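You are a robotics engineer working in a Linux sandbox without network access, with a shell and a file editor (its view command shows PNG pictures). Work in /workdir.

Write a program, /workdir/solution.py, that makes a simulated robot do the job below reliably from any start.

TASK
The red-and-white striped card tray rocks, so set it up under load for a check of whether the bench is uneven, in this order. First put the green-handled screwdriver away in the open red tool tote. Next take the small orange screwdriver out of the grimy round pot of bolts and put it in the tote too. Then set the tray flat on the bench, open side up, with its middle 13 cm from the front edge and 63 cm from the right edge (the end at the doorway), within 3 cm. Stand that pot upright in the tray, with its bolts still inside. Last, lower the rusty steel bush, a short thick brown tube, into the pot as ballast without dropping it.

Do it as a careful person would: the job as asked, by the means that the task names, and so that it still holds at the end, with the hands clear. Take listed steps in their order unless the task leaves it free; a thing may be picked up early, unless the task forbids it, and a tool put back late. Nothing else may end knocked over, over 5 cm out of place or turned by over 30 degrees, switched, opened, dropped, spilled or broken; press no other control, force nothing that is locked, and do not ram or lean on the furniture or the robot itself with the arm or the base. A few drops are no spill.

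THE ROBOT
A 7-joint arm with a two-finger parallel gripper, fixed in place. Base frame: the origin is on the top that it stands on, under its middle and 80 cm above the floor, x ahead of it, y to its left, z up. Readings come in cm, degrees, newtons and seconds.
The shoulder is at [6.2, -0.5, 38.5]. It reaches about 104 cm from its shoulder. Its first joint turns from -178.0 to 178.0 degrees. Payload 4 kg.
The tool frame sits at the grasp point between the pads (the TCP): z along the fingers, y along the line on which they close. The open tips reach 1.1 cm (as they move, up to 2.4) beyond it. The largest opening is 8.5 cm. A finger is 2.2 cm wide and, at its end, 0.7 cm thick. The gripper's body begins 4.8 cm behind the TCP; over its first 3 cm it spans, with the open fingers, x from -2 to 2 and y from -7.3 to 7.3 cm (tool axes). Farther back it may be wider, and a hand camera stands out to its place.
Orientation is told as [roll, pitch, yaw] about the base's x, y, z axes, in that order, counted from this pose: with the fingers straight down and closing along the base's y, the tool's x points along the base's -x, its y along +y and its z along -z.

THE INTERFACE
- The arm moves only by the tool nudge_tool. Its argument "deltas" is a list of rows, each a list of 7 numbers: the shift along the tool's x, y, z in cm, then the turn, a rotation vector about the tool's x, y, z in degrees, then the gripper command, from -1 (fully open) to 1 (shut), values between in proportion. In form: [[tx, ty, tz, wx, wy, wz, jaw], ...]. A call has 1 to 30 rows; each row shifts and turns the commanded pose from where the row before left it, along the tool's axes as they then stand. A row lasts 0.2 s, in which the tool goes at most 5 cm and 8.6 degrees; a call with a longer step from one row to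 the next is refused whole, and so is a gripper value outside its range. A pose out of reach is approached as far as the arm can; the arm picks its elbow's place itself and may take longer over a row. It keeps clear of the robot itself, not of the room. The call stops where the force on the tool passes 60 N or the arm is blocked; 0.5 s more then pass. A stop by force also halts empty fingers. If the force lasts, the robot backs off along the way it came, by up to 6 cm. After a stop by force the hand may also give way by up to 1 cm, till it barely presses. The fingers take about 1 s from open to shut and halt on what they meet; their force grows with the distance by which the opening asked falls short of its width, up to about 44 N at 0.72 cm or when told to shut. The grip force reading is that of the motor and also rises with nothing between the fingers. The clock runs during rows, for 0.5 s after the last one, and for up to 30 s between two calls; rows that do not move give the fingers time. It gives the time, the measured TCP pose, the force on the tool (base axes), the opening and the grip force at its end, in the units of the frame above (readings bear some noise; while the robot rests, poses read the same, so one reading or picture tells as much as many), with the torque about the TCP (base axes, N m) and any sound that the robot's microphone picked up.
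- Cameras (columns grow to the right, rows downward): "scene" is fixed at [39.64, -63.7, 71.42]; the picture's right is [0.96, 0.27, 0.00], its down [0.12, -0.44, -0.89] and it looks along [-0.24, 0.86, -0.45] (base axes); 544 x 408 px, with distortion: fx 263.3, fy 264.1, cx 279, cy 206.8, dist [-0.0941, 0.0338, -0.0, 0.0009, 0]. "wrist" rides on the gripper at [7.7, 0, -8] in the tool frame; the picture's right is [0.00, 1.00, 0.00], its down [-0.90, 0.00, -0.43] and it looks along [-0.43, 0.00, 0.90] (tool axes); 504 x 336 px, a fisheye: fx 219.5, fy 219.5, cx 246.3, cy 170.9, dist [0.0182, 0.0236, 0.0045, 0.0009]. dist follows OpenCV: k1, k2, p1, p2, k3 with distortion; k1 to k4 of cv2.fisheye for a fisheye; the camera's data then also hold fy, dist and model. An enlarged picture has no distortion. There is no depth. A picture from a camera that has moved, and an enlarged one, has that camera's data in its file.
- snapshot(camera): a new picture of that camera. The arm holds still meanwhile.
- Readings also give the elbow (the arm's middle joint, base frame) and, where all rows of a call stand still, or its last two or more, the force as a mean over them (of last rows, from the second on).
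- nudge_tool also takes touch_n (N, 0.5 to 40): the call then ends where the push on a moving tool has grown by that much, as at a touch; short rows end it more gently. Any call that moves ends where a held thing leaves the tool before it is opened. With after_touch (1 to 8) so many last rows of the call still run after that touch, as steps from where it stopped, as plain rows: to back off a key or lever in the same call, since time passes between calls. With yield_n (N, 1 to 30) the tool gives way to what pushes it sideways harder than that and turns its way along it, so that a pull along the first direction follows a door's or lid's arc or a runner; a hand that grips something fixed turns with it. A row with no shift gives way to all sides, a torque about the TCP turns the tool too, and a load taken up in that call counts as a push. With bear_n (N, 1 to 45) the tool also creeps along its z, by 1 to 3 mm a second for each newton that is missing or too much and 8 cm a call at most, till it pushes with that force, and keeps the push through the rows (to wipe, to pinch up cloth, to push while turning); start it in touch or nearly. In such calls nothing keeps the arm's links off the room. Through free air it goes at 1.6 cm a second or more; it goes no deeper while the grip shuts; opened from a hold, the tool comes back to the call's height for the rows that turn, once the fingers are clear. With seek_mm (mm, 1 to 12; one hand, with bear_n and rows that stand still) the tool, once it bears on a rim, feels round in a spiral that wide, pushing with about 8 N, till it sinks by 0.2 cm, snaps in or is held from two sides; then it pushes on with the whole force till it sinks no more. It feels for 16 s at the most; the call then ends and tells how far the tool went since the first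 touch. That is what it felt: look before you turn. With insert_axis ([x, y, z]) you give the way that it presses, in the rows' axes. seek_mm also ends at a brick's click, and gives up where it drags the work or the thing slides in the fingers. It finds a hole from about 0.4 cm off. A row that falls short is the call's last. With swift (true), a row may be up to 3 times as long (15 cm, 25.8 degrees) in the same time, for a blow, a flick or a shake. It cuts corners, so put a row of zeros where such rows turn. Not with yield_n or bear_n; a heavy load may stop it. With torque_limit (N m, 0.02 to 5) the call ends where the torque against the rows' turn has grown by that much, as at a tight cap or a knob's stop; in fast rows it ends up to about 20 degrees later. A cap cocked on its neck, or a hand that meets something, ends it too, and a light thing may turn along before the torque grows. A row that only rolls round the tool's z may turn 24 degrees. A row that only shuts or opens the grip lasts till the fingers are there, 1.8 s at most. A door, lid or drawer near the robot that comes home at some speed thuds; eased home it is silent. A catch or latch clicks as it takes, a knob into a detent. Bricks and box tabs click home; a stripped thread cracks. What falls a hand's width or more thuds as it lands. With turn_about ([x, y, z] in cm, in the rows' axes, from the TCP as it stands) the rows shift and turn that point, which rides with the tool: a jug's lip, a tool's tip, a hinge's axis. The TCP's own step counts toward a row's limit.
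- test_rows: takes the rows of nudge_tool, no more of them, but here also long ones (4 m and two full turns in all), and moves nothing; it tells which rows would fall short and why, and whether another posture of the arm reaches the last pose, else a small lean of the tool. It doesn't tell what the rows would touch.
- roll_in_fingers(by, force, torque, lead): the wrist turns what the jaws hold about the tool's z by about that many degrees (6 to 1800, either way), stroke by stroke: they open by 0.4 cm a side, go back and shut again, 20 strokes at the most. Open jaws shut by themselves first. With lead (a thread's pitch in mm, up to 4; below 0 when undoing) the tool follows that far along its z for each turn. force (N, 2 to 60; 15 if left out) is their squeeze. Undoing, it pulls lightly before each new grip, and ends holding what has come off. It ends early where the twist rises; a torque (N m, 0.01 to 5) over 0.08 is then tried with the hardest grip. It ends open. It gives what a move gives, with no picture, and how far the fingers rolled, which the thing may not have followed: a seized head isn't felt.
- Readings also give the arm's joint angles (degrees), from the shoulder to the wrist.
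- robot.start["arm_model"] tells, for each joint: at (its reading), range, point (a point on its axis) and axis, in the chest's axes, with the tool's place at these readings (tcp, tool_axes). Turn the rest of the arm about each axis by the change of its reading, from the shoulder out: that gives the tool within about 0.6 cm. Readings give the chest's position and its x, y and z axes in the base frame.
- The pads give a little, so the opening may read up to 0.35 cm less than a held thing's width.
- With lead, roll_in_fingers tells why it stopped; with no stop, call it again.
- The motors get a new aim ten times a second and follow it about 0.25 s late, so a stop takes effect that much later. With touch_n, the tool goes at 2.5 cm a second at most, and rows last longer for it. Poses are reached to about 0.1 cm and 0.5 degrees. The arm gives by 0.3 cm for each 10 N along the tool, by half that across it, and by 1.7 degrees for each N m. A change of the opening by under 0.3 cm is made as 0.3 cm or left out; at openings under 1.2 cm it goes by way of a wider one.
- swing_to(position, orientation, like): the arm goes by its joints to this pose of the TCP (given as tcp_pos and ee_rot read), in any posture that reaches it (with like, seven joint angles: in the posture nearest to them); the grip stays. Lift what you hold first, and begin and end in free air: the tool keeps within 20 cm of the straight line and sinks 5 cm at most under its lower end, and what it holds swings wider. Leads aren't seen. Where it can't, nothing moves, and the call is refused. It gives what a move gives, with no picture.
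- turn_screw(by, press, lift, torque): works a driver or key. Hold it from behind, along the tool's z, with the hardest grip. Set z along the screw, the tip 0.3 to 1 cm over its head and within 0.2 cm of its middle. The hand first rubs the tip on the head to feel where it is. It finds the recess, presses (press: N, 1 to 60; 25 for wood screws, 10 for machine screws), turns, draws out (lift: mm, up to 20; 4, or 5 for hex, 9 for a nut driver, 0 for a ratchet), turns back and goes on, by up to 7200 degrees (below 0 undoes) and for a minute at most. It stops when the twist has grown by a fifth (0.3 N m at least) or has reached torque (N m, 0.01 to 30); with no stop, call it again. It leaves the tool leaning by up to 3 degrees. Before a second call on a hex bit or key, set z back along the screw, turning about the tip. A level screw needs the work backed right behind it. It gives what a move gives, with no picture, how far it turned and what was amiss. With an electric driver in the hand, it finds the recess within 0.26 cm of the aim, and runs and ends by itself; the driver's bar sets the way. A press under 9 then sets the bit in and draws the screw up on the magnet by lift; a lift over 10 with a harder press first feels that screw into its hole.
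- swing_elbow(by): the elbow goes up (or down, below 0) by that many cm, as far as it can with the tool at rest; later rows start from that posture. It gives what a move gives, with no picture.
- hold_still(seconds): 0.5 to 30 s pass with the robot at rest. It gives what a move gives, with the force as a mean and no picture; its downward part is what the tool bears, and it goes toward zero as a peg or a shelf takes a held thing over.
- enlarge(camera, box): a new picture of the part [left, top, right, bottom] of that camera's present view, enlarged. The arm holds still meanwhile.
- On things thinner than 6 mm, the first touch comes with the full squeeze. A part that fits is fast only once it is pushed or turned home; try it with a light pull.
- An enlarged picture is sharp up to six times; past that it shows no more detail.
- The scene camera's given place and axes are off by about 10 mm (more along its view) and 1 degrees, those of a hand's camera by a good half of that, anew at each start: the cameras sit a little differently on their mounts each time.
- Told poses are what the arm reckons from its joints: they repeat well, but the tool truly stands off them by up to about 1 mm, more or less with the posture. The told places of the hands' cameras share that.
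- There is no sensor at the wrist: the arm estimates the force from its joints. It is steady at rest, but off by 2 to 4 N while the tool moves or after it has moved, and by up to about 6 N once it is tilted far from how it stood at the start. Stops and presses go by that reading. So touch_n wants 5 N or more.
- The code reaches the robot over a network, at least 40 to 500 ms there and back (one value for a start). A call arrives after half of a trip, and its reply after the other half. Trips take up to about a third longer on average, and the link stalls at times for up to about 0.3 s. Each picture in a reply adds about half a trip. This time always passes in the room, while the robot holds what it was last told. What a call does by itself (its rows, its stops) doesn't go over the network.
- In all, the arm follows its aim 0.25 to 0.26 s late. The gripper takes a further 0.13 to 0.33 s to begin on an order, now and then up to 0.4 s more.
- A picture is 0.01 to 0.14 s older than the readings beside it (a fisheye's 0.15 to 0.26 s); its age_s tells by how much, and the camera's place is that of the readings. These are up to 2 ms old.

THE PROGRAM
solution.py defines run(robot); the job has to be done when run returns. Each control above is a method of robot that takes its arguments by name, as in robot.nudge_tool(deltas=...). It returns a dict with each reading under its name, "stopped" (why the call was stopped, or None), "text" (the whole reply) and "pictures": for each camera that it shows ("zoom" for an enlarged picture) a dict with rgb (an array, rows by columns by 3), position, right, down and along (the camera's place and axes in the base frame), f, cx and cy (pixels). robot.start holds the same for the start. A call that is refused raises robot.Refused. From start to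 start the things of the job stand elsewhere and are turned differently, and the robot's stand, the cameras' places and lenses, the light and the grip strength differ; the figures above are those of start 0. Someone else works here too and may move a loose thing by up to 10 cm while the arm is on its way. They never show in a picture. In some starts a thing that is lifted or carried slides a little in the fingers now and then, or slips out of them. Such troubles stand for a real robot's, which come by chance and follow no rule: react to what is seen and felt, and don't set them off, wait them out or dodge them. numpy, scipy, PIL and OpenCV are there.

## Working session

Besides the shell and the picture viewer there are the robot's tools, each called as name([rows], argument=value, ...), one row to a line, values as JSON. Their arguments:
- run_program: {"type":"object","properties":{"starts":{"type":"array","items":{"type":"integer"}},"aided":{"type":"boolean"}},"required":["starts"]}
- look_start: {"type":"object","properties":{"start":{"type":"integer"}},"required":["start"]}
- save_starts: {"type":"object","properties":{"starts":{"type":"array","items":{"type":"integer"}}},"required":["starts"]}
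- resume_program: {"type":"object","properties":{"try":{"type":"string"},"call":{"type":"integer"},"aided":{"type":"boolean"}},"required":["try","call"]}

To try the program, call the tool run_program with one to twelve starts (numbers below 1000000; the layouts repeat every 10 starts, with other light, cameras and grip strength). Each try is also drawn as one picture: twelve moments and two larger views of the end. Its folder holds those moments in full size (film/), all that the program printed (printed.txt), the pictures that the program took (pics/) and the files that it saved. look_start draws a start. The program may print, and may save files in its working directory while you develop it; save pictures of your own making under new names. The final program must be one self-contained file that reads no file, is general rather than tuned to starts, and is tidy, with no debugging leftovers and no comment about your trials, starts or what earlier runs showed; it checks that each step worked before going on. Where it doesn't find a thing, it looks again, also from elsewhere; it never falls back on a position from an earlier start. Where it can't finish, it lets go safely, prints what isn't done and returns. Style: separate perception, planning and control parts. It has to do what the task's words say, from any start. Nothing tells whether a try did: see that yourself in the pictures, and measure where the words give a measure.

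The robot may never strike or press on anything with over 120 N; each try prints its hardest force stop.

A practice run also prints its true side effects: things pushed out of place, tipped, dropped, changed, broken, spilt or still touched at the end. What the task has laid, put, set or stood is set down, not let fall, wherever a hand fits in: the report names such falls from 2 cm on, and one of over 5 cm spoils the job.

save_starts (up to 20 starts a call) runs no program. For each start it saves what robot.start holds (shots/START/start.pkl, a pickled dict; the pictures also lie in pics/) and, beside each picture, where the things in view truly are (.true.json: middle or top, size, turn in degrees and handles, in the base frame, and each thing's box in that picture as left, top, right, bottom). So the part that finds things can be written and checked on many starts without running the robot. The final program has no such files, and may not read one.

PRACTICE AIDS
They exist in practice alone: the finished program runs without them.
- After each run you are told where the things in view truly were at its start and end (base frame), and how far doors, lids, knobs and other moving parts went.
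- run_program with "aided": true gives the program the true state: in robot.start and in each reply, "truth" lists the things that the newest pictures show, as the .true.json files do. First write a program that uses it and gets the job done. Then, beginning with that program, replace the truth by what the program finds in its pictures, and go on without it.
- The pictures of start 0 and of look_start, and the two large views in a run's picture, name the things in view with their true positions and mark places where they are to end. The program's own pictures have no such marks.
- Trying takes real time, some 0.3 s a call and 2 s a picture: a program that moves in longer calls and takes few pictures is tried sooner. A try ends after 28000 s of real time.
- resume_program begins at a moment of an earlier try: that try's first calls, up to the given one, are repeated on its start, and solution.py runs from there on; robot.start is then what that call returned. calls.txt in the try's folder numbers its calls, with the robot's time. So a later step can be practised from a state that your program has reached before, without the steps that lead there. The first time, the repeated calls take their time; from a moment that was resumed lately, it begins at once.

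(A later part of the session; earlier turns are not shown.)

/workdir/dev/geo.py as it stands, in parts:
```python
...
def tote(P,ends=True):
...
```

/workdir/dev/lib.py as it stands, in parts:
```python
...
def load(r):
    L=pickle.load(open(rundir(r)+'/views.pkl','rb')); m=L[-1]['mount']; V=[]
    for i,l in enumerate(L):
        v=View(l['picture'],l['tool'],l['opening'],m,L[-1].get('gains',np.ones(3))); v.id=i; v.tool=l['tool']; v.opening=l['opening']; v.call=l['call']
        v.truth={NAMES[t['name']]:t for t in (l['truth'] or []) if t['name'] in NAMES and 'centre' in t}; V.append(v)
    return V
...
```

View /workdir/runs/032_start3009/film.png

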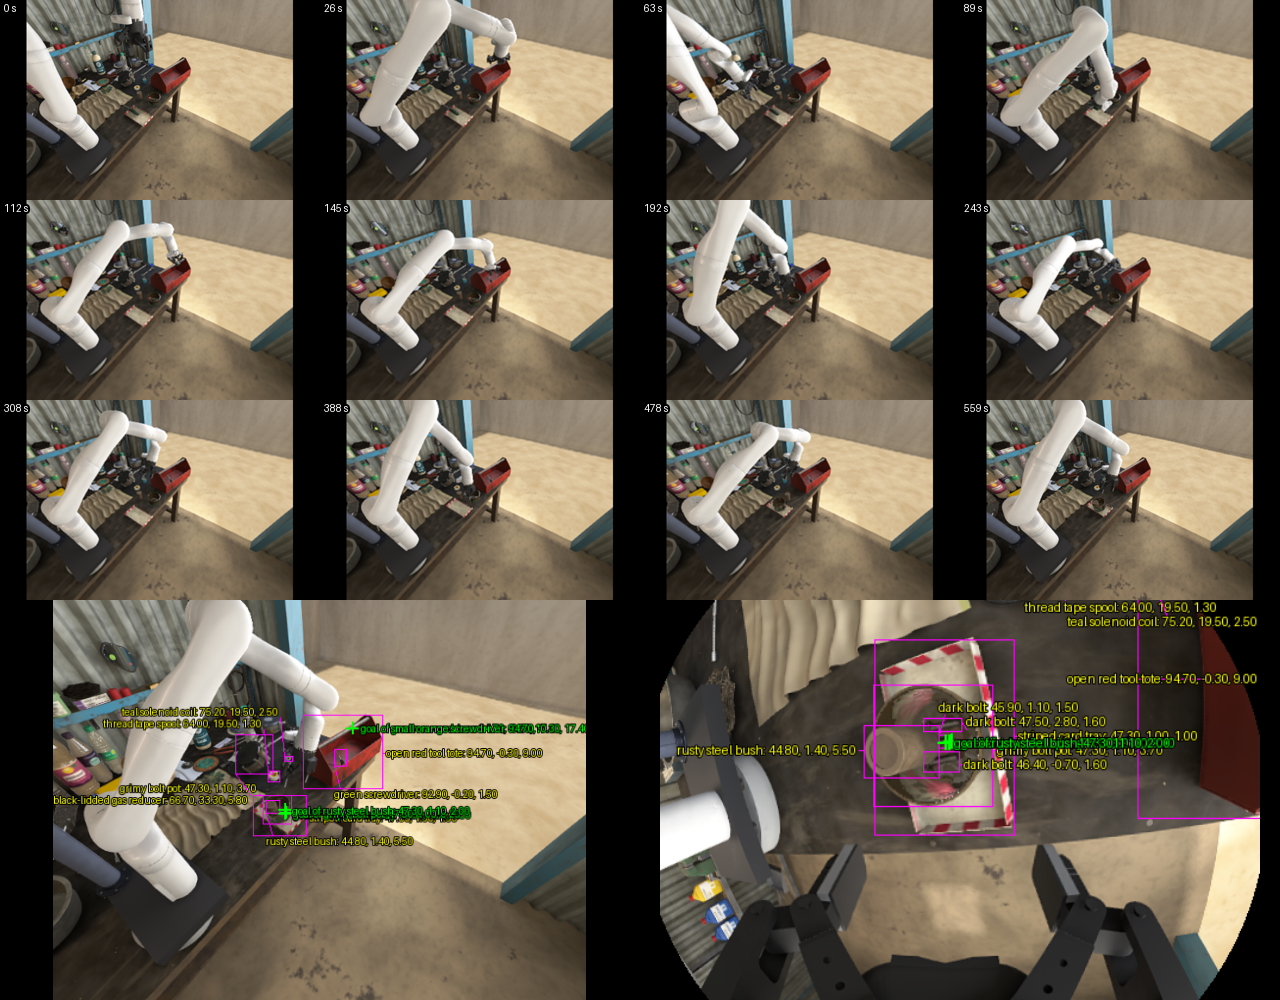

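```bash
cd /workdir; cat > dev/totepics.py <<'E'
"""Montage of the last close pictures into the tote of each try."""
import sys,glob,json,cv2,numpy as np
rows=[]
for d in sorted(glob.glob(f'/workdir/runs/{sys.argv[1]}*')):
    sel=[]
    for f in sorted(glob.glob(d+'/pics/*_zoom.json')):
        c=json.load(open(f)); p=np.array(c['position']); a=np.array(c['along']); hit=p+a*(1-p[2])/a[2]
        if np.hypot(*hit[:2])>70 and p[2]>25: sel.append(f)
    ims=[]
    for f in sel[-2:]:
        im=cv2.imread(f.replace('.json','.png')); im=(255*(im/255.)**0.7).astype(np.uint8); im=cv2.resize(im,(320,320),interpolation=cv2.INTER_AREA)
        cv2.putText(im,d.split('start')[1]+' '+f.split('/')[-1][:3],(4,16),0,.55,(0,255,255),1); ims.append(im)
    rows.append(np.hstack(ims))
while len(rows)%2: rows.append(np.zeros_like(rows[0]))
cv2.imwrite('/workdir/view/tote.png',np.vstack([np.hstack(rows[i:i+2]) for i in range(0,len(rows),2)]))
E
python3 dev/totepics.py 032
```

```text
(no output)
```

View /workdir/view/tote.png

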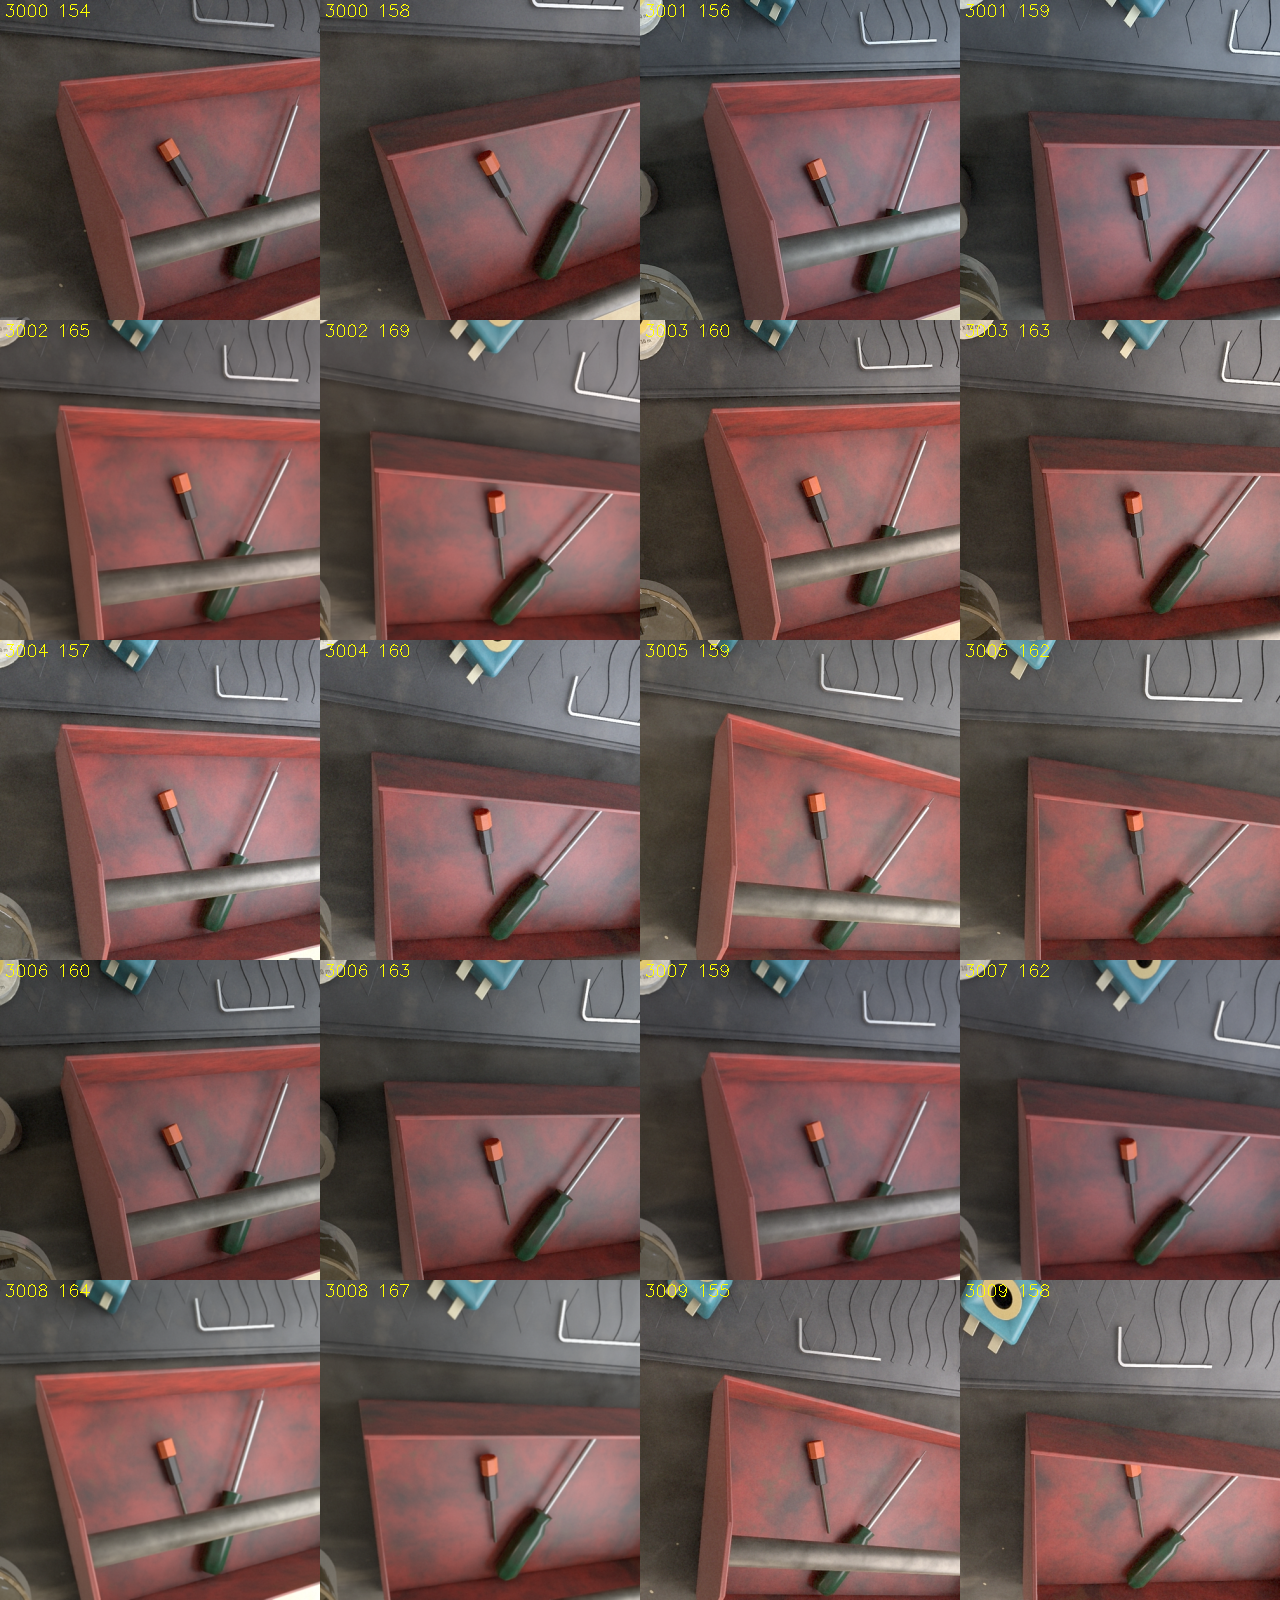

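```bash
cd /workdir; cat > dev/seq.py <<'E'
import sys,glob,cv2,numpy as np
d,a,b=sys.argv[1],int(sys.argv[2]),int(sys.argv[3]); ims=[]
for f in sorted(glob.glob(f'/workdir/runs/{d}/pics/*_zoom.png')):
    n=int(f.split('/')[-1][:3])
    if a<=n<=b:
        im=cv2.imread(f); im=(255*(im/255.)**0.7).astype(np.uint8); im=cv2.resize(im,(213,213),interpolation=cv2.INTER_AREA)
        cv2.putText(im,d[-4:]+' '+str(n),(4,16),0,.5,(0,255,255),1); ims.append(im)
while len(ims)%6: ims.append(np.zeros_like(ims[0]))
cv2.imwrite(sys.argv[4],np.vstack([np.hstack(ims[i:i+6]) for i in range(0,len(ims),6)]))
E
python3 dev/seq.py 032_start3008 170 226 view/a.png; python3 dev/seq.py 032_start3009 220 300 view/b.png; python3 -c "
import cv2,numpy as np
cv2.imwrite('/workdir/view/a.png',np.vstack([cv2.imread('/workdir/view/a.png'),cv2.imread('/workdir/view/b.png')]))"
```

```text
(no output)
```

View /workdir/view/a.png

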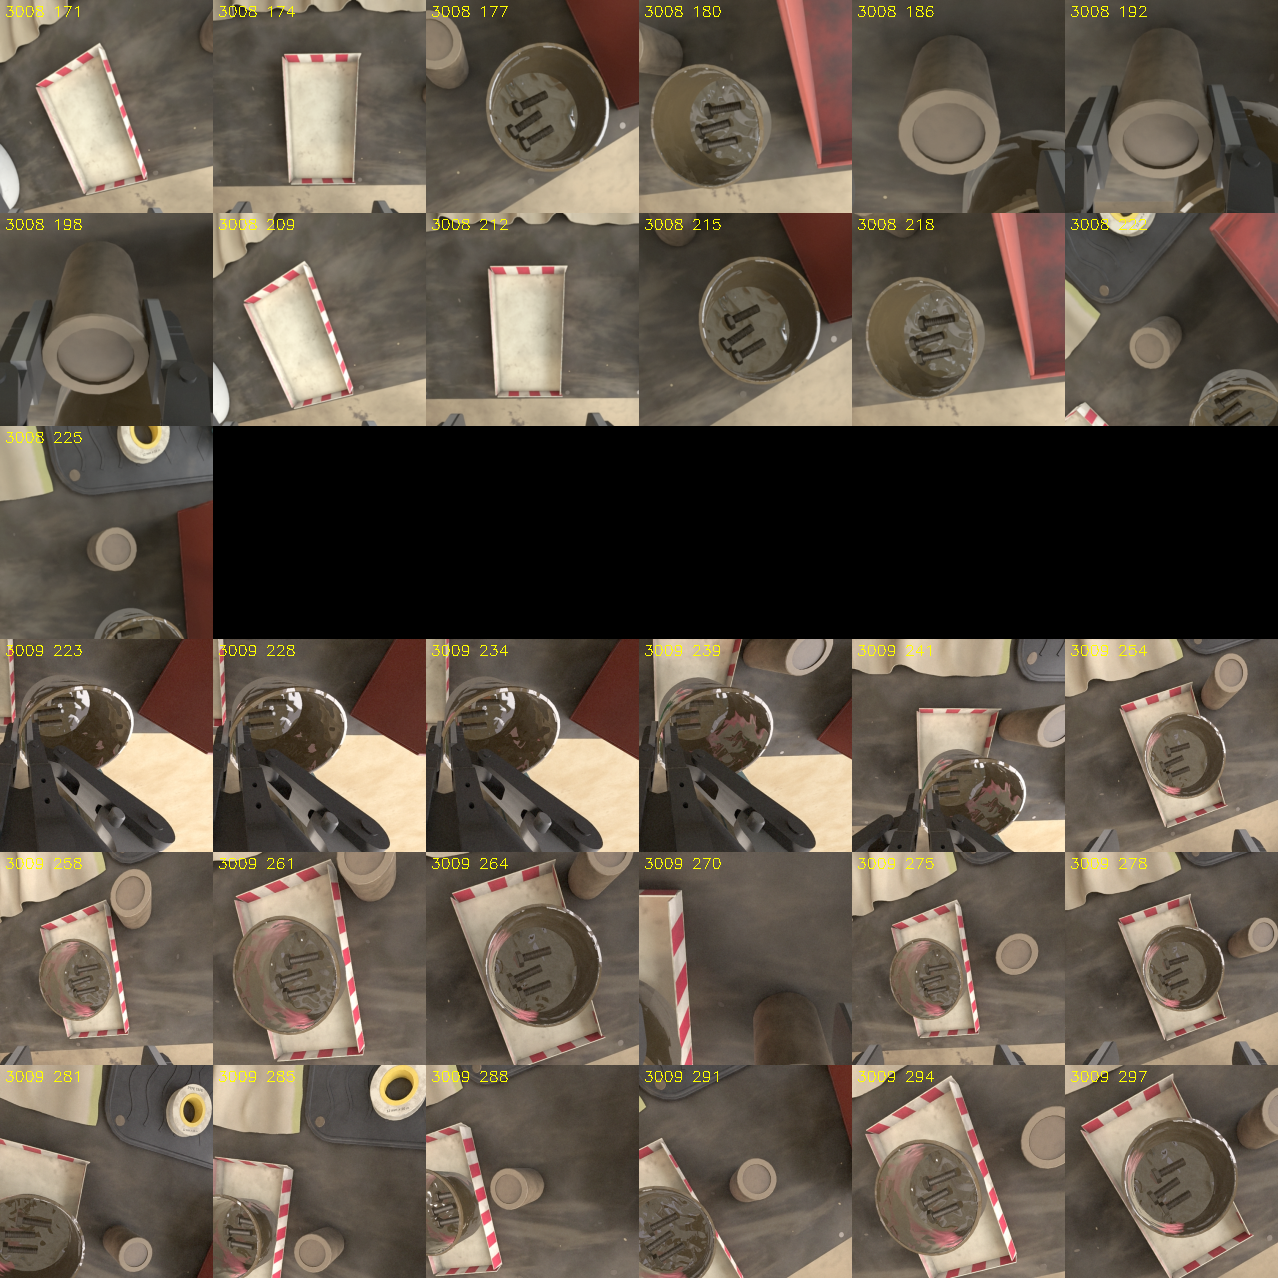

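```bash
cd /workdir; python3 dev/seq.py 032_start3008 226 345 view/a.png
```

```text
(no output)
```

View /workdir/view/a.png

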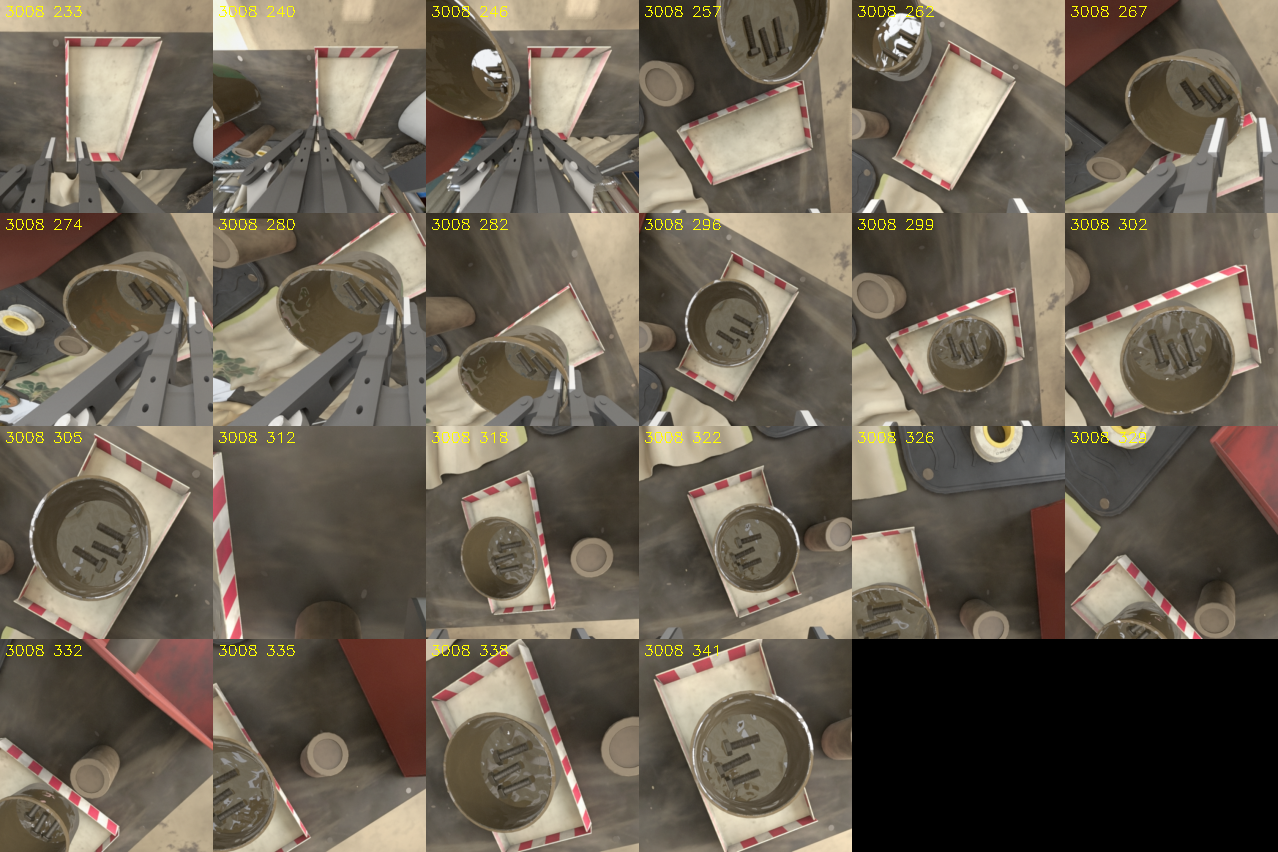

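run_program(starts=[48211,73952,120473,265834,391725,444446,587317,690028,812349,957760,31415,271828])

```text
start 48211: the program ran to its end; ended at 446 s after 271 calls; force stops 0; side effects: none; picture: runs/033_start48211/film.png
truly, at the start (base frame, cm): green screwdriver middle [42.4, 9.4, 2.5], turned 90.0 degrees; open red tool tote middle [88.0, 1.0, 9.0], turned 0.0 degrees; small orange screwdriver middle [59.1, -5.0, 3.1], turned 15.0 degrees; striped card tray middle [42.4, -0.6, 1.1], turned 90.0 degrees; bench front strip top [47.0, 1.0, 0.0], turned 0.0 degrees; grimy bolt pot middle [59.0, -5.0, 3.3], turned 0.0 degrees; striped card tray top [42.4, -0.6, 0.2], turned 90.0 degrees; rusty steel bush middle [61.0, 5.5, 3.3], turned 165.0 degrees; black knurled idle screw middle [68.0, 25.7, 11.2], turned -102.0 degrees; black-lidded gas reducer middle [66.7, 33.3, 5.8], turned -102.0 degrees; thread tape spool middle [64.0, 19.5, 1.3], turned 10.0 degrees; floral cloth middle [32.2, 31.8, 0.4], its own corners [[11.6, 13.4, 0.1], [53.0, 14.9, 0.1], [53.0, 49.3, 0.1], [10.6, 47.7, 0.1]], 84% lying open; bottle cap middle [78.5, 50.5, 22.3], turned 0.0 degrees
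truly, at the end (base frame, cm): green screwdriver middle [86.0, 1.2, 1.5], turned 62.0 degrees; open red tool tote middle [88.0, 1.0, 9.0], turned 0.0 degrees; striped card tray middle [47.0, 1.4, 1.0], turned 90.0 degrees; bench front strip top [47.0, 1.0, 0.0], turned 0.0 degrees; grimy bolt pot middle [47.0, 1.6, 3.7], turned 2.0 degrees; striped card tray top [47.0, 1.4, 0.2], turned 90.0 degrees; rusty steel bush middle [44.5, 1.7, 5.5], turned 165.0 degrees; dark bolt middle [46.1, -0.2, 1.6], turned 2.0 degrees; dark bolt middle [45.6, 1.6, 1.5], turned 6.0 degrees; dark bolt middle [47.2, 3.3, 1.6], turned -1.0 degrees; thread tape spool middle [64.0, 19.5, 1.3], turned 10.0 degrees; teal solenoid coil middle [75.2, 19.5, 2.5], turned -35.0 degrees; black-lidded gas reducer middle [66.7, 33.3, 5.8], turned -102.0 degrees; floral cloth middle [32.2, 31.8, 0.4], its own corners [[11.6, 13.4, 0.1], [53.0, 14.9, 0.1], [53.0, 49.3, 0.1], [10.6, 47.7, 0.1]], 84% lying open
The job is done.

start 73952: the program ran to its end; ended at 462 s after 275 calls; force stops 0; side effects: none; picture: runs/033_start73952/film.png
truly, at the start (base frame, cm): green screwdriver middle [14.3, 25.7, 2.5], turned 135.0 degrees; open red tool tote middle [61.5, 62.9, 9.0], turned 45.0 degrees; small orange screwdriver middle [45.4, 38.2, 3.1], turned 60.0 degrees; striped card tray middle [21.4, 18.6, 1.1], turned 135.0 degrees; bench front strip top [32.5, 33.9, 0.0], turned 45.0 degrees; grimy bolt pot middle [45.3, 38.2, 3.3], turned 45.0 degrees; striped card tray top [21.4, 18.6, 0.2], turned 135.0 degrees; rusty steel bush middle [31.7, 47.5, 3.3], turned -135.0 degrees
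truly, at the end (base frame, cm): green screwdriver middle [60.6, 62.1, 1.5], turned 104.0 degrees; open red tool tote middle [61.5, 62.9, 9.0], turned 45.0 degrees; small orange screwdriver middle [54.5, 58.3, 0.9], turned 60.0 degrees; striped card tray middle [32.1, 33.5, 1.0], turned 135.0 degrees; bench front strip top [32.5, 33.9, 0.0], turned 45.0 degrees; grimy bolt pot middle [32.2, 33.1, 3.7], turned 45.0 degrees; striped card tray top [32.1, 33.5, 0.2], turned 135.0 degrees; rusty steel bush middle [30.4, 31.4, 5.6], turned -135.0 degrees; dark bolt middle [31.1, 34.4, 1.6], turned 42.0 degrees; dark bolt middle [31.0, 32.0, 1.5], turned 49.0 degrees; dark bolt middle [32.7, 31.1, 1.6], turned 45.0 degrees; thread tape spool middle [31.5, 59.0, 1.3], turned 55.0 degrees; black knurled idle screw middle [30.0, 66.3, 11.2], turned -57.0 degrees; black-lidded gas reducer middle [23.7, 70.7, 5.8], turned -57.0 degrees; teal solenoid coil middle [39.4, 67.0, 2.5], turned 10.0 degrees; floral cloth middle [0.3, 45.3, 0.4], its own corners [[-1.2, 17.6, 0.1], [26.9, 48.1, 0.1], [2.6, 72.3, 0.1], [-26.3, 41.2, 0.1]], 84% lying open
truly, parts that move: probe rod slides from -85 (shut) to 0 (open) mm: -0 at the start, -0 to -0 on the way, -0 at the end
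The job is done.

start 120473: the program ran to its end; ended at 538 s after 304 calls; force stops 0; side effects: none; picture: runs/033_start120473/film.png
truly, at the start (base frame, cm): green screwdriver middle [29.9, 5.8, 2.5], turned 90.0 degrees; open red tool tote middle [88.0, 1.0, 9.0], turned 0.0 degrees; small orange screwdriver middle [59.1, -5.0, 3.1], turned 15.0 degrees; striped card tray middle [29.9, -4.2, 1.1], turned 90.0 degrees; bench front strip top [47.0, 1.0, 0.0], turned 0.0 degrees; grimy bolt pot middle [59.0, -5.0, 3.3], turned 0.0 degrees; striped card tray top [29.9, -4.2, 0.2], turned 90.0 degrees; rusty steel bush middle [43.6, -3.7, 3.3], turned 136.0 degrees; dark bolt middle [57.5, -5.0, 1.2], turned 4.0 degrees; dark bolt middle [59.1, -3.3, 1.2], turned -3.0 degrees
truly, at the end (base frame, cm): green screwdriver middle [85.7, 1.1, 1.5], turned 63.0 degrees; open red tool tote middle [88.0, 1.0, 9.0], turned 0.0 degrees; striped card tray middle [47.2, 1.3, 1.0], turned 90.0 degrees; bench front strip top [47.0, 1.0, 0.0], turned 0.0 degrees; grimy bolt pot middle [47.3, 1.4, 3.7], turned 2.0 degrees; striped card tray top [47.2, 1.3, 0.2], turned 90.0 degrees; rusty steel bush middle [44.7, 1.6, 5.5], turned 138.0 degrees; dark bolt middle [46.4, -0.4, 1.6], turned 2.0 degrees; dark bolt middle [45.9, 1.4, 1.5], turned 6.0 degrees; dark bolt middle [47.5, 3.1, 1.6], turned -1.0 degrees; thread tape spool middle [64.0, 19.5, 1.3], turned 10.0 degrees; teal solenoid coil middle [75.2, 19.5, 2.5], turned -35.0 degrees; black-lidded gas reducer middle [66.7, 33.3, 5.8], turned -102.0 degrees
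The job is done.

start 265834: the program ran to its end; ended at 565 s after 315 calls; force stops 0; side effects: none; picture: runs/033_start265834/film.png
truly, at the start (base frame, cm): green screwdriver middle [14.8, 31.9, 2.5], turned 135.0 degrees; open red tool tote middle [61.5, 62.9, 9.0], turned 45.0 degrees; small orange screwdriver middle [45.4, 38.2, 3.1], turned 60.0 degrees; striped card tray middle [21.9, 24.8, 1.1], turned 135.0 degrees; bench front strip top [32.5, 33.9, 0.0], turned 45.0 degrees; grimy bolt pot middle [45.3, 38.2, 3.3], turned 45.0 degrees; striped card tray top [21.9, 24.8, 0.2], turned 135.0 degrees; rusty steel bush middle [31.9, 33.7, 3.3], turned 164.0 degrees; dark bolt middle [45.8, 36.1, 1.2], turned 45.0 degrees; dark bolt middle [44.2, 37.1, 1.2], turned 49.0 degrees; dark bolt middle [44.1, 39.4, 1.2], turned 42.0 degrees
truly, at the end (base frame, cm): green screwdriver middle [60.4, 61.8, 1.5], turned 108.0 degrees; open red tool tote middle [61.5, 62.9, 9.0], turned 45.0 degrees; small orange screwdriver middle [54.2, 57.6, 0.9], turned 61.0 degrees; striped card tray middle [32.3, 33.7, 1.0], turned 135.0 degrees; bench front strip top [32.5, 33.9, 0.0], turned 45.0 degrees; grimy bolt pot middle [32.4, 33.4, 3.7], turned 45.0 degrees; striped card tray top [32.3, 33.7, 0.2], turned 135.0 degrees; rusty steel bush middle [30.7, 31.7, 5.6], turned 157.0 degrees; dark bolt middle [31.2, 34.7, 1.6], turned 42.0 degrees; dark bolt middle [31.3, 32.3, 1.5], turned 49.0 degrees; dark bolt middle [32.8, 31.3, 1.6], turned 45.0 degrees; thread tape spool middle [31.5, 59.0, 1.3], turned 55.0 degrees; black knurled idle screw middle [30.0, 66.3, 11.2], turned -57.0 degrees; teal solenoid coil middle [39.4, 67.0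, 2.5], turned 10.0 degrees; black-lidded gas reducer middle [23.7, 70.7, 5.8], turned -57.0 degrees; floral cloth middle [0.3, 45.3, 0.4], its own corners [[-1.2, 17.6, 0.1], [26.9, 48.1, 0.1], [2.6, 72.3, 0.1], [-26.3, 41.2, 0.1]], 84% lying open
The job is done.

start 391725: the program ran to its end; ended at 548 s after 308 calls; force stops 0; side effects: none; picture: runs/033_start391725/film.png
truly, at the start (base frame, cm): green screwdriver middle [33.2, 7.9, 2.5], turned 90.0 degrees; open red tool tote middle [93.2, -1.0, 9.0], turned 172.0 degrees; small orange screwdriver middle [59.1, -5.0, 3.1], turned 15.0 degrees; striped card tray middle [33.2, -2.1, 1.1], turned 90.0 degrees; bench front strip top [47.0, 1.0, 0.0], turned 0.0 degrees; grimy bolt pot middle [59.0, -5.0, 3.3], turned 0.0 degrees; striped card tray top [33.2, -2.1, 0.2], turned 90.0 degrees; rusty steel bush middle [44.6, 8.8, 3.3], turned 115.0 degrees
truly, at the end (base frame, cm): green screwdriver middle [91.4, -0.8, 1.5], turned 57.0 degrees; open red tool tote middle [93.2, -1.0, 9.0], turned 172.0 degrees; striped card tray middle [47.2, 1.0, 1.0], turned 90.0 degrees; bench front strip top [47.0, 1.0, 0.0], turned 0.0 degrees; grimy bolt pot middle [47.3, 1.1, 3.7], turned 4.0 degrees; striped card tray top [47.2, 1.0, 0.2], turned 90.0 degrees; rusty steel bush middle [44.7, 1.2, 5.5], turned 113.0 degrees; dark bolt middle [46.4, -0.7, 1.6], turned 5.0 degrees; dark bolt middle [45.9, 1.1, 1.5], turned 8.0 degrees; dark bolt middle [47.3, 2.8, 1.6], turned 1.0 degrees; thread tape spool middle [64.0, 19.5, 1.3], turned 10.0 degrees; teal solenoid coil middle [75.2, 19.5, 2.5], turned -35.0 degrees; black-lidded gas reducer middle [66.7, 33.3, 5.8], turned -102.0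 degrees
The job is done.

start 444446: the program ran to its end; ended at 495 s after 258 calls; force stops 0; side effects: none; picture: runs/033_start444446/film.png
truly, at the start (base frame, cm): green screwdriver middle [42.1, 5.5, 2.5], turned 90.0 degrees; open red tool tote middle [88.0, 1.0, 9.0], turned 0.0 degrees; small orange screwdriver middle [59.1, -5.0, 3.1], turned 15.0 degrees; striped card tray middle [42.1, -4.5, 1.1], turned 90.0 degrees; bench front strip top [47.0, 1.0, 0.0], turned 0.0 degrees; grimy bolt pot middle [59.0, -5.0, 3.3], turned 0.0 degrees; striped card tray top [42.1, -4.5, 0.2], turned 90.0 degrees; rusty steel bush middle [62.1, 7.9, 3.3], turned 150.0 degrees
truly, at the end (base frame, cm): green screwdriver middle [85.7, 1.2, 1.5], turned 63.0 degrees; open red tool tote middle [88.0, 1.0, 9.0], turned 0.0 degrees; striped card tray middle [47.1, 1.1, 1.0], turned 90.0 degrees; bench front strip top [47.0, 1.0, 0.0], turned 0.0 degrees; grimy bolt pot middle [47.2, 1.3, 3.7], turned 2.0 degrees; striped card tray top [47.1, 1.1, 0.2], turned 90.0 degrees; rusty steel bush middle [44.7, 1.5, 5.5], turned 150.0 degrees; dark bolt middle [46.2, -0.5, 1.7], turned 2.0 degrees; dark bolt middle [45.8, 1.3, 1.5], turned 6.0 degrees; dark bolt middle [47.4, 3.0, 1.6], turned -1.0 degrees; thread tape spool middle [64.0, 19.5, 1.3], turned 10.0 degrees; black-lidded gas reducer middle [66.7, 33.3, 5.8], turned -102.0 degrees; floral cloth middle [32.2, 31.8, 0.4], its own corners [[11.6, 13.4, 0.1], [53.0, 14.9, 0.1], [53.0, 49.3, 0.1], [10.6, 47.7, 0.1]], 84% lying open
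The job is done.

start 587317: the program ran to its end; ended at 603 s after 330 calls; force stops 0; side effects: none; picture: runs/033_start587317/film.png
truly, at the start (base frame, cm): green screwdriver middle [16.2, 23.8, 2.5], turned 135.0 degrees; open red tool tote middle [61.5, 62.9, 9.0], turned 45.0 degrees; small orange screwdriver middle [45.4, 38.2, 3.1], turned 60.0 degrees; striped card tray middle [23.3, 16.8, 1.1], turned 135.0 degrees; bench front strip top [32.5, 33.9, 0.0], turned 45.0 degrees; grimy bolt pot middle [45.3, 38.2, 3.3], turned 45.0 degrees; striped card tray top [23.3, 16.8, 0.2], turned 135.0 degrees; rusty steel bush middle [32.0, 34.9, 3.3], turned 87.0 degrees
truly, at the end (base frame, cm): green screwdriver middle [60.1, 61.9, 1.5], turned 107.0 degrees; open red tool tote middle [61.5, 62.9, 9.0], turned 45.0 degrees; small orange screwdriver middle [54.9, 58.6, 0.9], turned 65.0 degrees; striped card tray middle [31.4, 33.0, 1.0], turned 135.0 degrees; bench front strip top [32.5, 33.9, 0.0], turned 45.0 degrees; grimy bolt pot middle [31.3, 32.7, 3.7], turned 45.0 degrees; striped card tray top [31.4, 33.0, 0.2], turned 135.0 degrees; rusty steel bush middle [29.5, 31.0, 5.6], turned 87.0 degrees; dark bolt middle [30.1, 34.0, 1.6], turned 42.0 degrees; dark bolt middle [30.1, 31.6, 1.5], turned 49.0 degrees; dark bolt middle [31.7, 30.6, 1.6], turned 45.0 degrees; thread tape spool middle [31.5, 59.0, 1.3], turned 55.0 degrees; black knurled idle screw middle [30.0, 66.3, 11.2], turned -57.0 degrees; black-lidded gas reducer middle [23.7, 70.7, 5.8], turned -57.0 degrees; floral cloth middle [0.3, 45.3, 0.4], its own corners [[-1.2, 17.6, 0.1], [26.9, 48.1, 0.1], [2.6, 72.3, 0.1], [-26.3, 41.2, 0.1]], 84% lying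 open; teal solenoid coil middle [39.4, 67.0, 2.5], turned 10.0 degrees
Setback: the arm stopped on its way (out of reach)
The job is done.

start 690028: the program ran to its end; ended at 501 s after 302 calls; force stops 0; side effects: none; picture: runs/033_start690028/film.png
truly, at the start (base frame, cm): green screwdriver middle [30.5, 8.9, 2.5], turned 90.0 degrees; open red tool tote middle [83.0, 1.0, 9.0], turned 0.0 degrees; small orange screwdriver middle [54.1, -5.0, 3.1], turned 15.0 degrees; striped card tray middle [30.5, -1.1, 1.1], turned 90.0 degrees; bench front strip top [42.0, 1.0, 0.0], turned 0.0 degrees; grimy bolt pot middle [54.0, -5.0, 3.3], turned 0.0 degrees; striped card tray top [30.5, -1.1, 0.2], turned 90.0 degrees; rusty steel bush middle [48.5, 3.7, 3.3], turned 3.0 degrees; floral cloth middle [27.2, 31.8, 0.4], its own corners [[6.6, 13.4, 0.1], [48.0, 14.9, 0.1], [48.0, 49.3, 0.1], [5.6, 47.7, 0.1]], 84% lying open; black knurled idle screw middle [63.0, 25.7, 11.2], turned -102.0 degrees; black-lidded gas reducer middle [61.7, 33.3, 5.8], turned -102.0 degrees
truly, at the end (base frame, cm): green screwdriver middle [81.0, 1.2, 1.5], turned 63.0 degrees; open red tool tote middle [83.0, 1.0, 9.0], turned 0.0 degrees; small orange screwdriver middle [76.1, 1.6, 0.9], turned 15.0 degrees; striped card tray middle [42.2, 1.0, 1.0], turned 90.0 degrees; bench front strip top [42.0, 1.0, 0.0], turned 0.0 degrees; grimy bolt pot middle [42.3, 1.0, 3.7], turned 0.0 degrees; striped card tray top [42.2, 1.0, 0.2], turned 90.0 degrees; rusty steel bush middle [39.6, 1.2, 5.5], turned 3.0 degrees; dark bolt middle [41.3, -0.8, 1.6], turned 0.0 degrees; dark bolt middle [42.5, 2.8, 1.7], turned -3.0 degrees; dark bolt middle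 [40.9, 1.1, 1.5], turned 4.0 degrees; thread tape spool middle [59.0, 19.5, 1.3], turned 10.0 degrees; black knurled idle screw middle [63.0, 25.7, 11.2], turned -102.0 degrees; teal solenoid coil middle [70.2, 19.5, 2.5], turned -35.0 degrees; black-lidded gas reducer middle [61.7, 33.3, 5.8], turned -102.0 degrees
The job is done.

start 812349: the program ran to its end; ended at 566 s after 264 calls; force stops 0; side effects: none; picture: runs/033_start812349/film.png
truly, at the start (base frame, cm): green screwdriver middle [40.6, 5.9, 2.5], turned 90.0 degrees; open red tool tote middle [94.7, -0.3, 9.0], turned 172.0 degrees; small orange screwdriver middle [59.1, -5.0, 3.1], turned 15.0 degrees; striped card tray middle [40.6, -4.1, 1.1], turned 90.0 degrees; bench front strip top [47.0, 1.0, 0.0], turned 0.0 degrees; grimy bolt pot middle [59.0, -5.0, 3.3], turned 0.0 degrees; striped card tray top [40.6, -4.1, 0.2], turned 90.0 degrees; rusty steel bush middle [56.1, 8.6, 3.3], turned -52.0 degrees; dark bolt middle [57.9, -6.8, 1.2], turned 0.0 degrees; dark bolt middle [57.5, -5.0, 1.2], turned 4.0 degrees; dark bolt middle [59.1, -3.3, 1.2], turned -3.0 degrees
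truly, at the end (base frame, cm): green screwdriver middle [92.5, 0.0, 1.5], turned 57.0 degrees; open red tool tote middle [94.7, -0.3, 9.0], turned 173.0 degrees; striped card tray middle [46.8, 1.1, 1.0], turned 90.0 degrees; bench front strip top [47.0, 1.0, 0.0], turned 0.0 degrees; grimy bolt pot middle [46.6, 1.0, 3.7], turned 1.0 degrees; striped card tray top [46.8, 1.1, 0.2], turned 90.0 degrees; rusty steel bush middle [44.2, 1.0, 5.6], turned -52.0 degrees; dark bolt middle [45.4, -0.9, 1.6], turned 2.0 degrees; dark bolt middle [45.0, 1.0, 1.5], turned 5.0 degrees; dark bolt middle [46.5, 2.7, 1.6], turned -1.0 degrees; thread tape spool middle [64.0, 19.5, 1.3], turned 10.0 degrees; black-lidded gas reducer middle [66.7, 33.3, 5.8], turned -102.0 degrees; floral cloth middle [32.2, 31.8, 0.4], its own corners [[11.6, 13.4, 0.1], [53.0, 14.9, 0.1], [53.0, 49.3, 0.1], [10.6, 47.7, 0.1]], 84% lying open
The job is done.

start 957760: the program ran to its end; ended at 555 s after 302 calls; force stops 0; side effects: none; picture: runs/033_start957760/film.png
truly, at the start (base frame, cm): green screwdriver middle [15.9, 23.0, 2.5], turned 135.0 degrees; open red tool tote middle [64.5, 65.7, 9.0], turned 53.0 degrees; small orange screwdriver middle [45.4, 38.2, 3.1], turned 60.0 degrees; striped card tray middle [23.0, 15.9, 1.1], turned 135.0 degrees; bench front strip top [32.5, 33.9, 0.0], turned 45.0 degrees; grimy bolt pot middle [45.3, 38.2, 3.3], turned 45.0 degrees; striped card tray top [23.0, 15.9, 0.2], turned 135.0 degrees; rusty steel bush middle [20.6, 32.7, 3.3], turned 156.0 degrees
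truly, at the end (base frame, cm): green screwdriver middle [63.7, 64.7, 1.5], turned 114.0 degrees; open red tool tote middle [64.5, 65.7, 9.0], turned 53.0 degrees; small orange screwdriver middle [57.7, 59.0, 0.9], turned 77.0 degrees; striped card tray middle [32.3, 33.5, 1.0], turned 135.0 degrees; bench front strip top [32.5, 33.9, 0.0], turned 45.0 degrees; grimy bolt pot middle [32.3, 33.1, 3.7], turned 45.0 degrees; striped card tray top [32.3, 33.5, 0.2], turned 135.0 degrees; rusty steel bush middle [30.4, 31.4, 5.5], turned 157.0 degrees; dark bolt middle [31.1, 34.4, 1.7], turned 42.0 degrees; dark bolt middle [31.2, 32.1, 1.5], turned 49.0 degrees; dark bolt middle [32.8, 31.1, 1.6], turned 45.0 degrees; thread tape spool middle [31.5, 59.0, 1.3], turned 55.0 degrees; black knurled idle screw middle [30.0, 66.3, 11.2], turned -57.0 degrees; teal solenoid coil middle [39.4, 67.0, 2.5], turned 10.0 degrees; black-lidded gas reducer middle [23.7, 70.7, 5.8], turned -57.0 degrees; floral cloth middle [0.3, 45.3, 0.4], its own corners [[-1.2, 17.6, 0.1], [26.9, 48.1, 0.1], [2.6, 72.3, 0.1], [-26.3, 41.2, 0.1]], 84% lying open
The job is done.

start 31415: the program ran to its end; ended at 555 s after 327 calls; force stops 0; side effects: none; picture: runs/033_start31415/film.png
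truly, at the start (base frame, cm): green screwdriver middle [33.2, 7.9, 2.5], turned 90.0 degrees; open red tool tote middle [93.2, -1.0, 9.0], turned 172.0 degrees; small orange screwdriver middle [59.1, -5.0, 3.1], turned 15.0 degrees; striped card tray middle [33.2, -2.1, 1.1], turned 90.0 degrees; bench front strip top [47.0, 1.0, 0.0], turned 0.0 degrees; grimy bolt pot middle [59.0, -5.0, 3.3], turned 0.0 degrees; striped card tray top [33.2, -2.1, 0.2], turned 90.0 degrees; rusty steel bush middle [44.6, 8.8, 3.3], turned 115.0 degrees; black knurled idle screw middle [68.0, 25.7, 11.2], turned -102.0 degrees; black-lidded gas reducer middle [66.7, 33.3, 5.8], turned -102.0 degrees; thread tape spool middle [64.0, 19.5, 1.3], turned 10.0 degrees
truly, at the end (base frame, cm): green screwdriver middle [91.3, -0.8, 1.5], turned 56.0 degrees; open red tool tote middle [93.2, -1.0, 9.0], turned 172.0 degrees; striped card tray middle [47.3, 1.1, 1.0], turned 90.0 degrees; bench front strip top [47.0, 1.0, 0.0], turned 0.0 degrees; grimy bolt pot middle [47.3, 1.3, 3.7], turned 1.0 degrees; striped card tray top [47.3, 1.1, 0.2], turned 90.0 degrees; rusty steel bush middle [44.8, 1.4, 5.5], turned 113.0 degrees; dark bolt middle [46.5, -0.6, 1.6], turned 1.0 degrees; dark bolt middle [45.9, 1.2, 1.5], turned 6.0 degrees; dark bolt middle [47.5, 3.0, 1.6], turned -1.0 degrees; thread tape spool middle [64.0, 19.5, 1.3], turned 10.0 degrees; teal solenoid coil middle [75.2, 19.5, 2.5], turned -35.0 degrees; black-lidded gas reducer middle [66.7, 33.3, 5.8], turned -102.0 degrees
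Setback: the steel bush isn't where it was
The job is done.

start 271828: the program ran to its end; ended at 592 s after 307 calls; force stops 0; side effects: none; picture: runs/033_start271828/film.png
truly, at the start (base frame, cm): green screwdriver middle [30.5, 8.9, 2.5], turned 90.0 degrees; open red tool tote middle [83.0, 1.0, 9.0], turned 0.0 degrees; small orange screwdriver middle [54.1, -5.0, 3.1], turned 15.0 degrees; striped card tray middle [30.5, -1.1, 1.1], turned 90.0 degrees; bench front strip top [42.0, 1.0, 0.0], turned 0.0 degrees; grimy bolt pot middle [54.0, -5.0, 3.3], turned 0.0 degrees; striped card tray top [30.5, -1.1, 0.2], turned 90.0 degrees; rusty steel bush middle [48.5, 3.7, 3.3], turned 3.0 degrees
truly, at the end (base frame, cm): green screwdriver middle [81.6, 1.0, 1.5], turned 62.0 degrees; open red tool tote middle [83.0, 1.0, 9.0], turned 0.0 degrees; small orange screwdriver middle [75.5, 1.8, 0.9], turned 1.0 degrees; striped card tray middle [42.2, 1.1, 1.0], turned 90.0 degrees; bench front strip top [42.0, 1.0, 0.0], turned 0.0 degrees; grimy bolt pot middle [42.2, 1.2, 3.7], turned 0.0 degrees; striped card tray top [42.2, 1.1, 0.2], turned 90.0 degrees; rusty steel bush middle [39.6, 1.4, 5.5], turned 3.0 degrees; dark bolt middle [41.2, -0.6, 1.7], turned 0.0 degrees; dark bolt middle [42.5, 2.8, 1.7], turned -3.0 degrees; dark bolt middle [40.8, 1.2, 1.5], turned 4.0 degrees; thread tape spool middle [59.0, 19.5, 1.3], turned 10.0 degrees; teal solenoid coil middle [70.2, 19.5, 2.5], turned -35.0 degrees; black-lidded gas reducer middle [61.7, 33.3, 5.8], turned -102.0 degrees
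The job is done.
```

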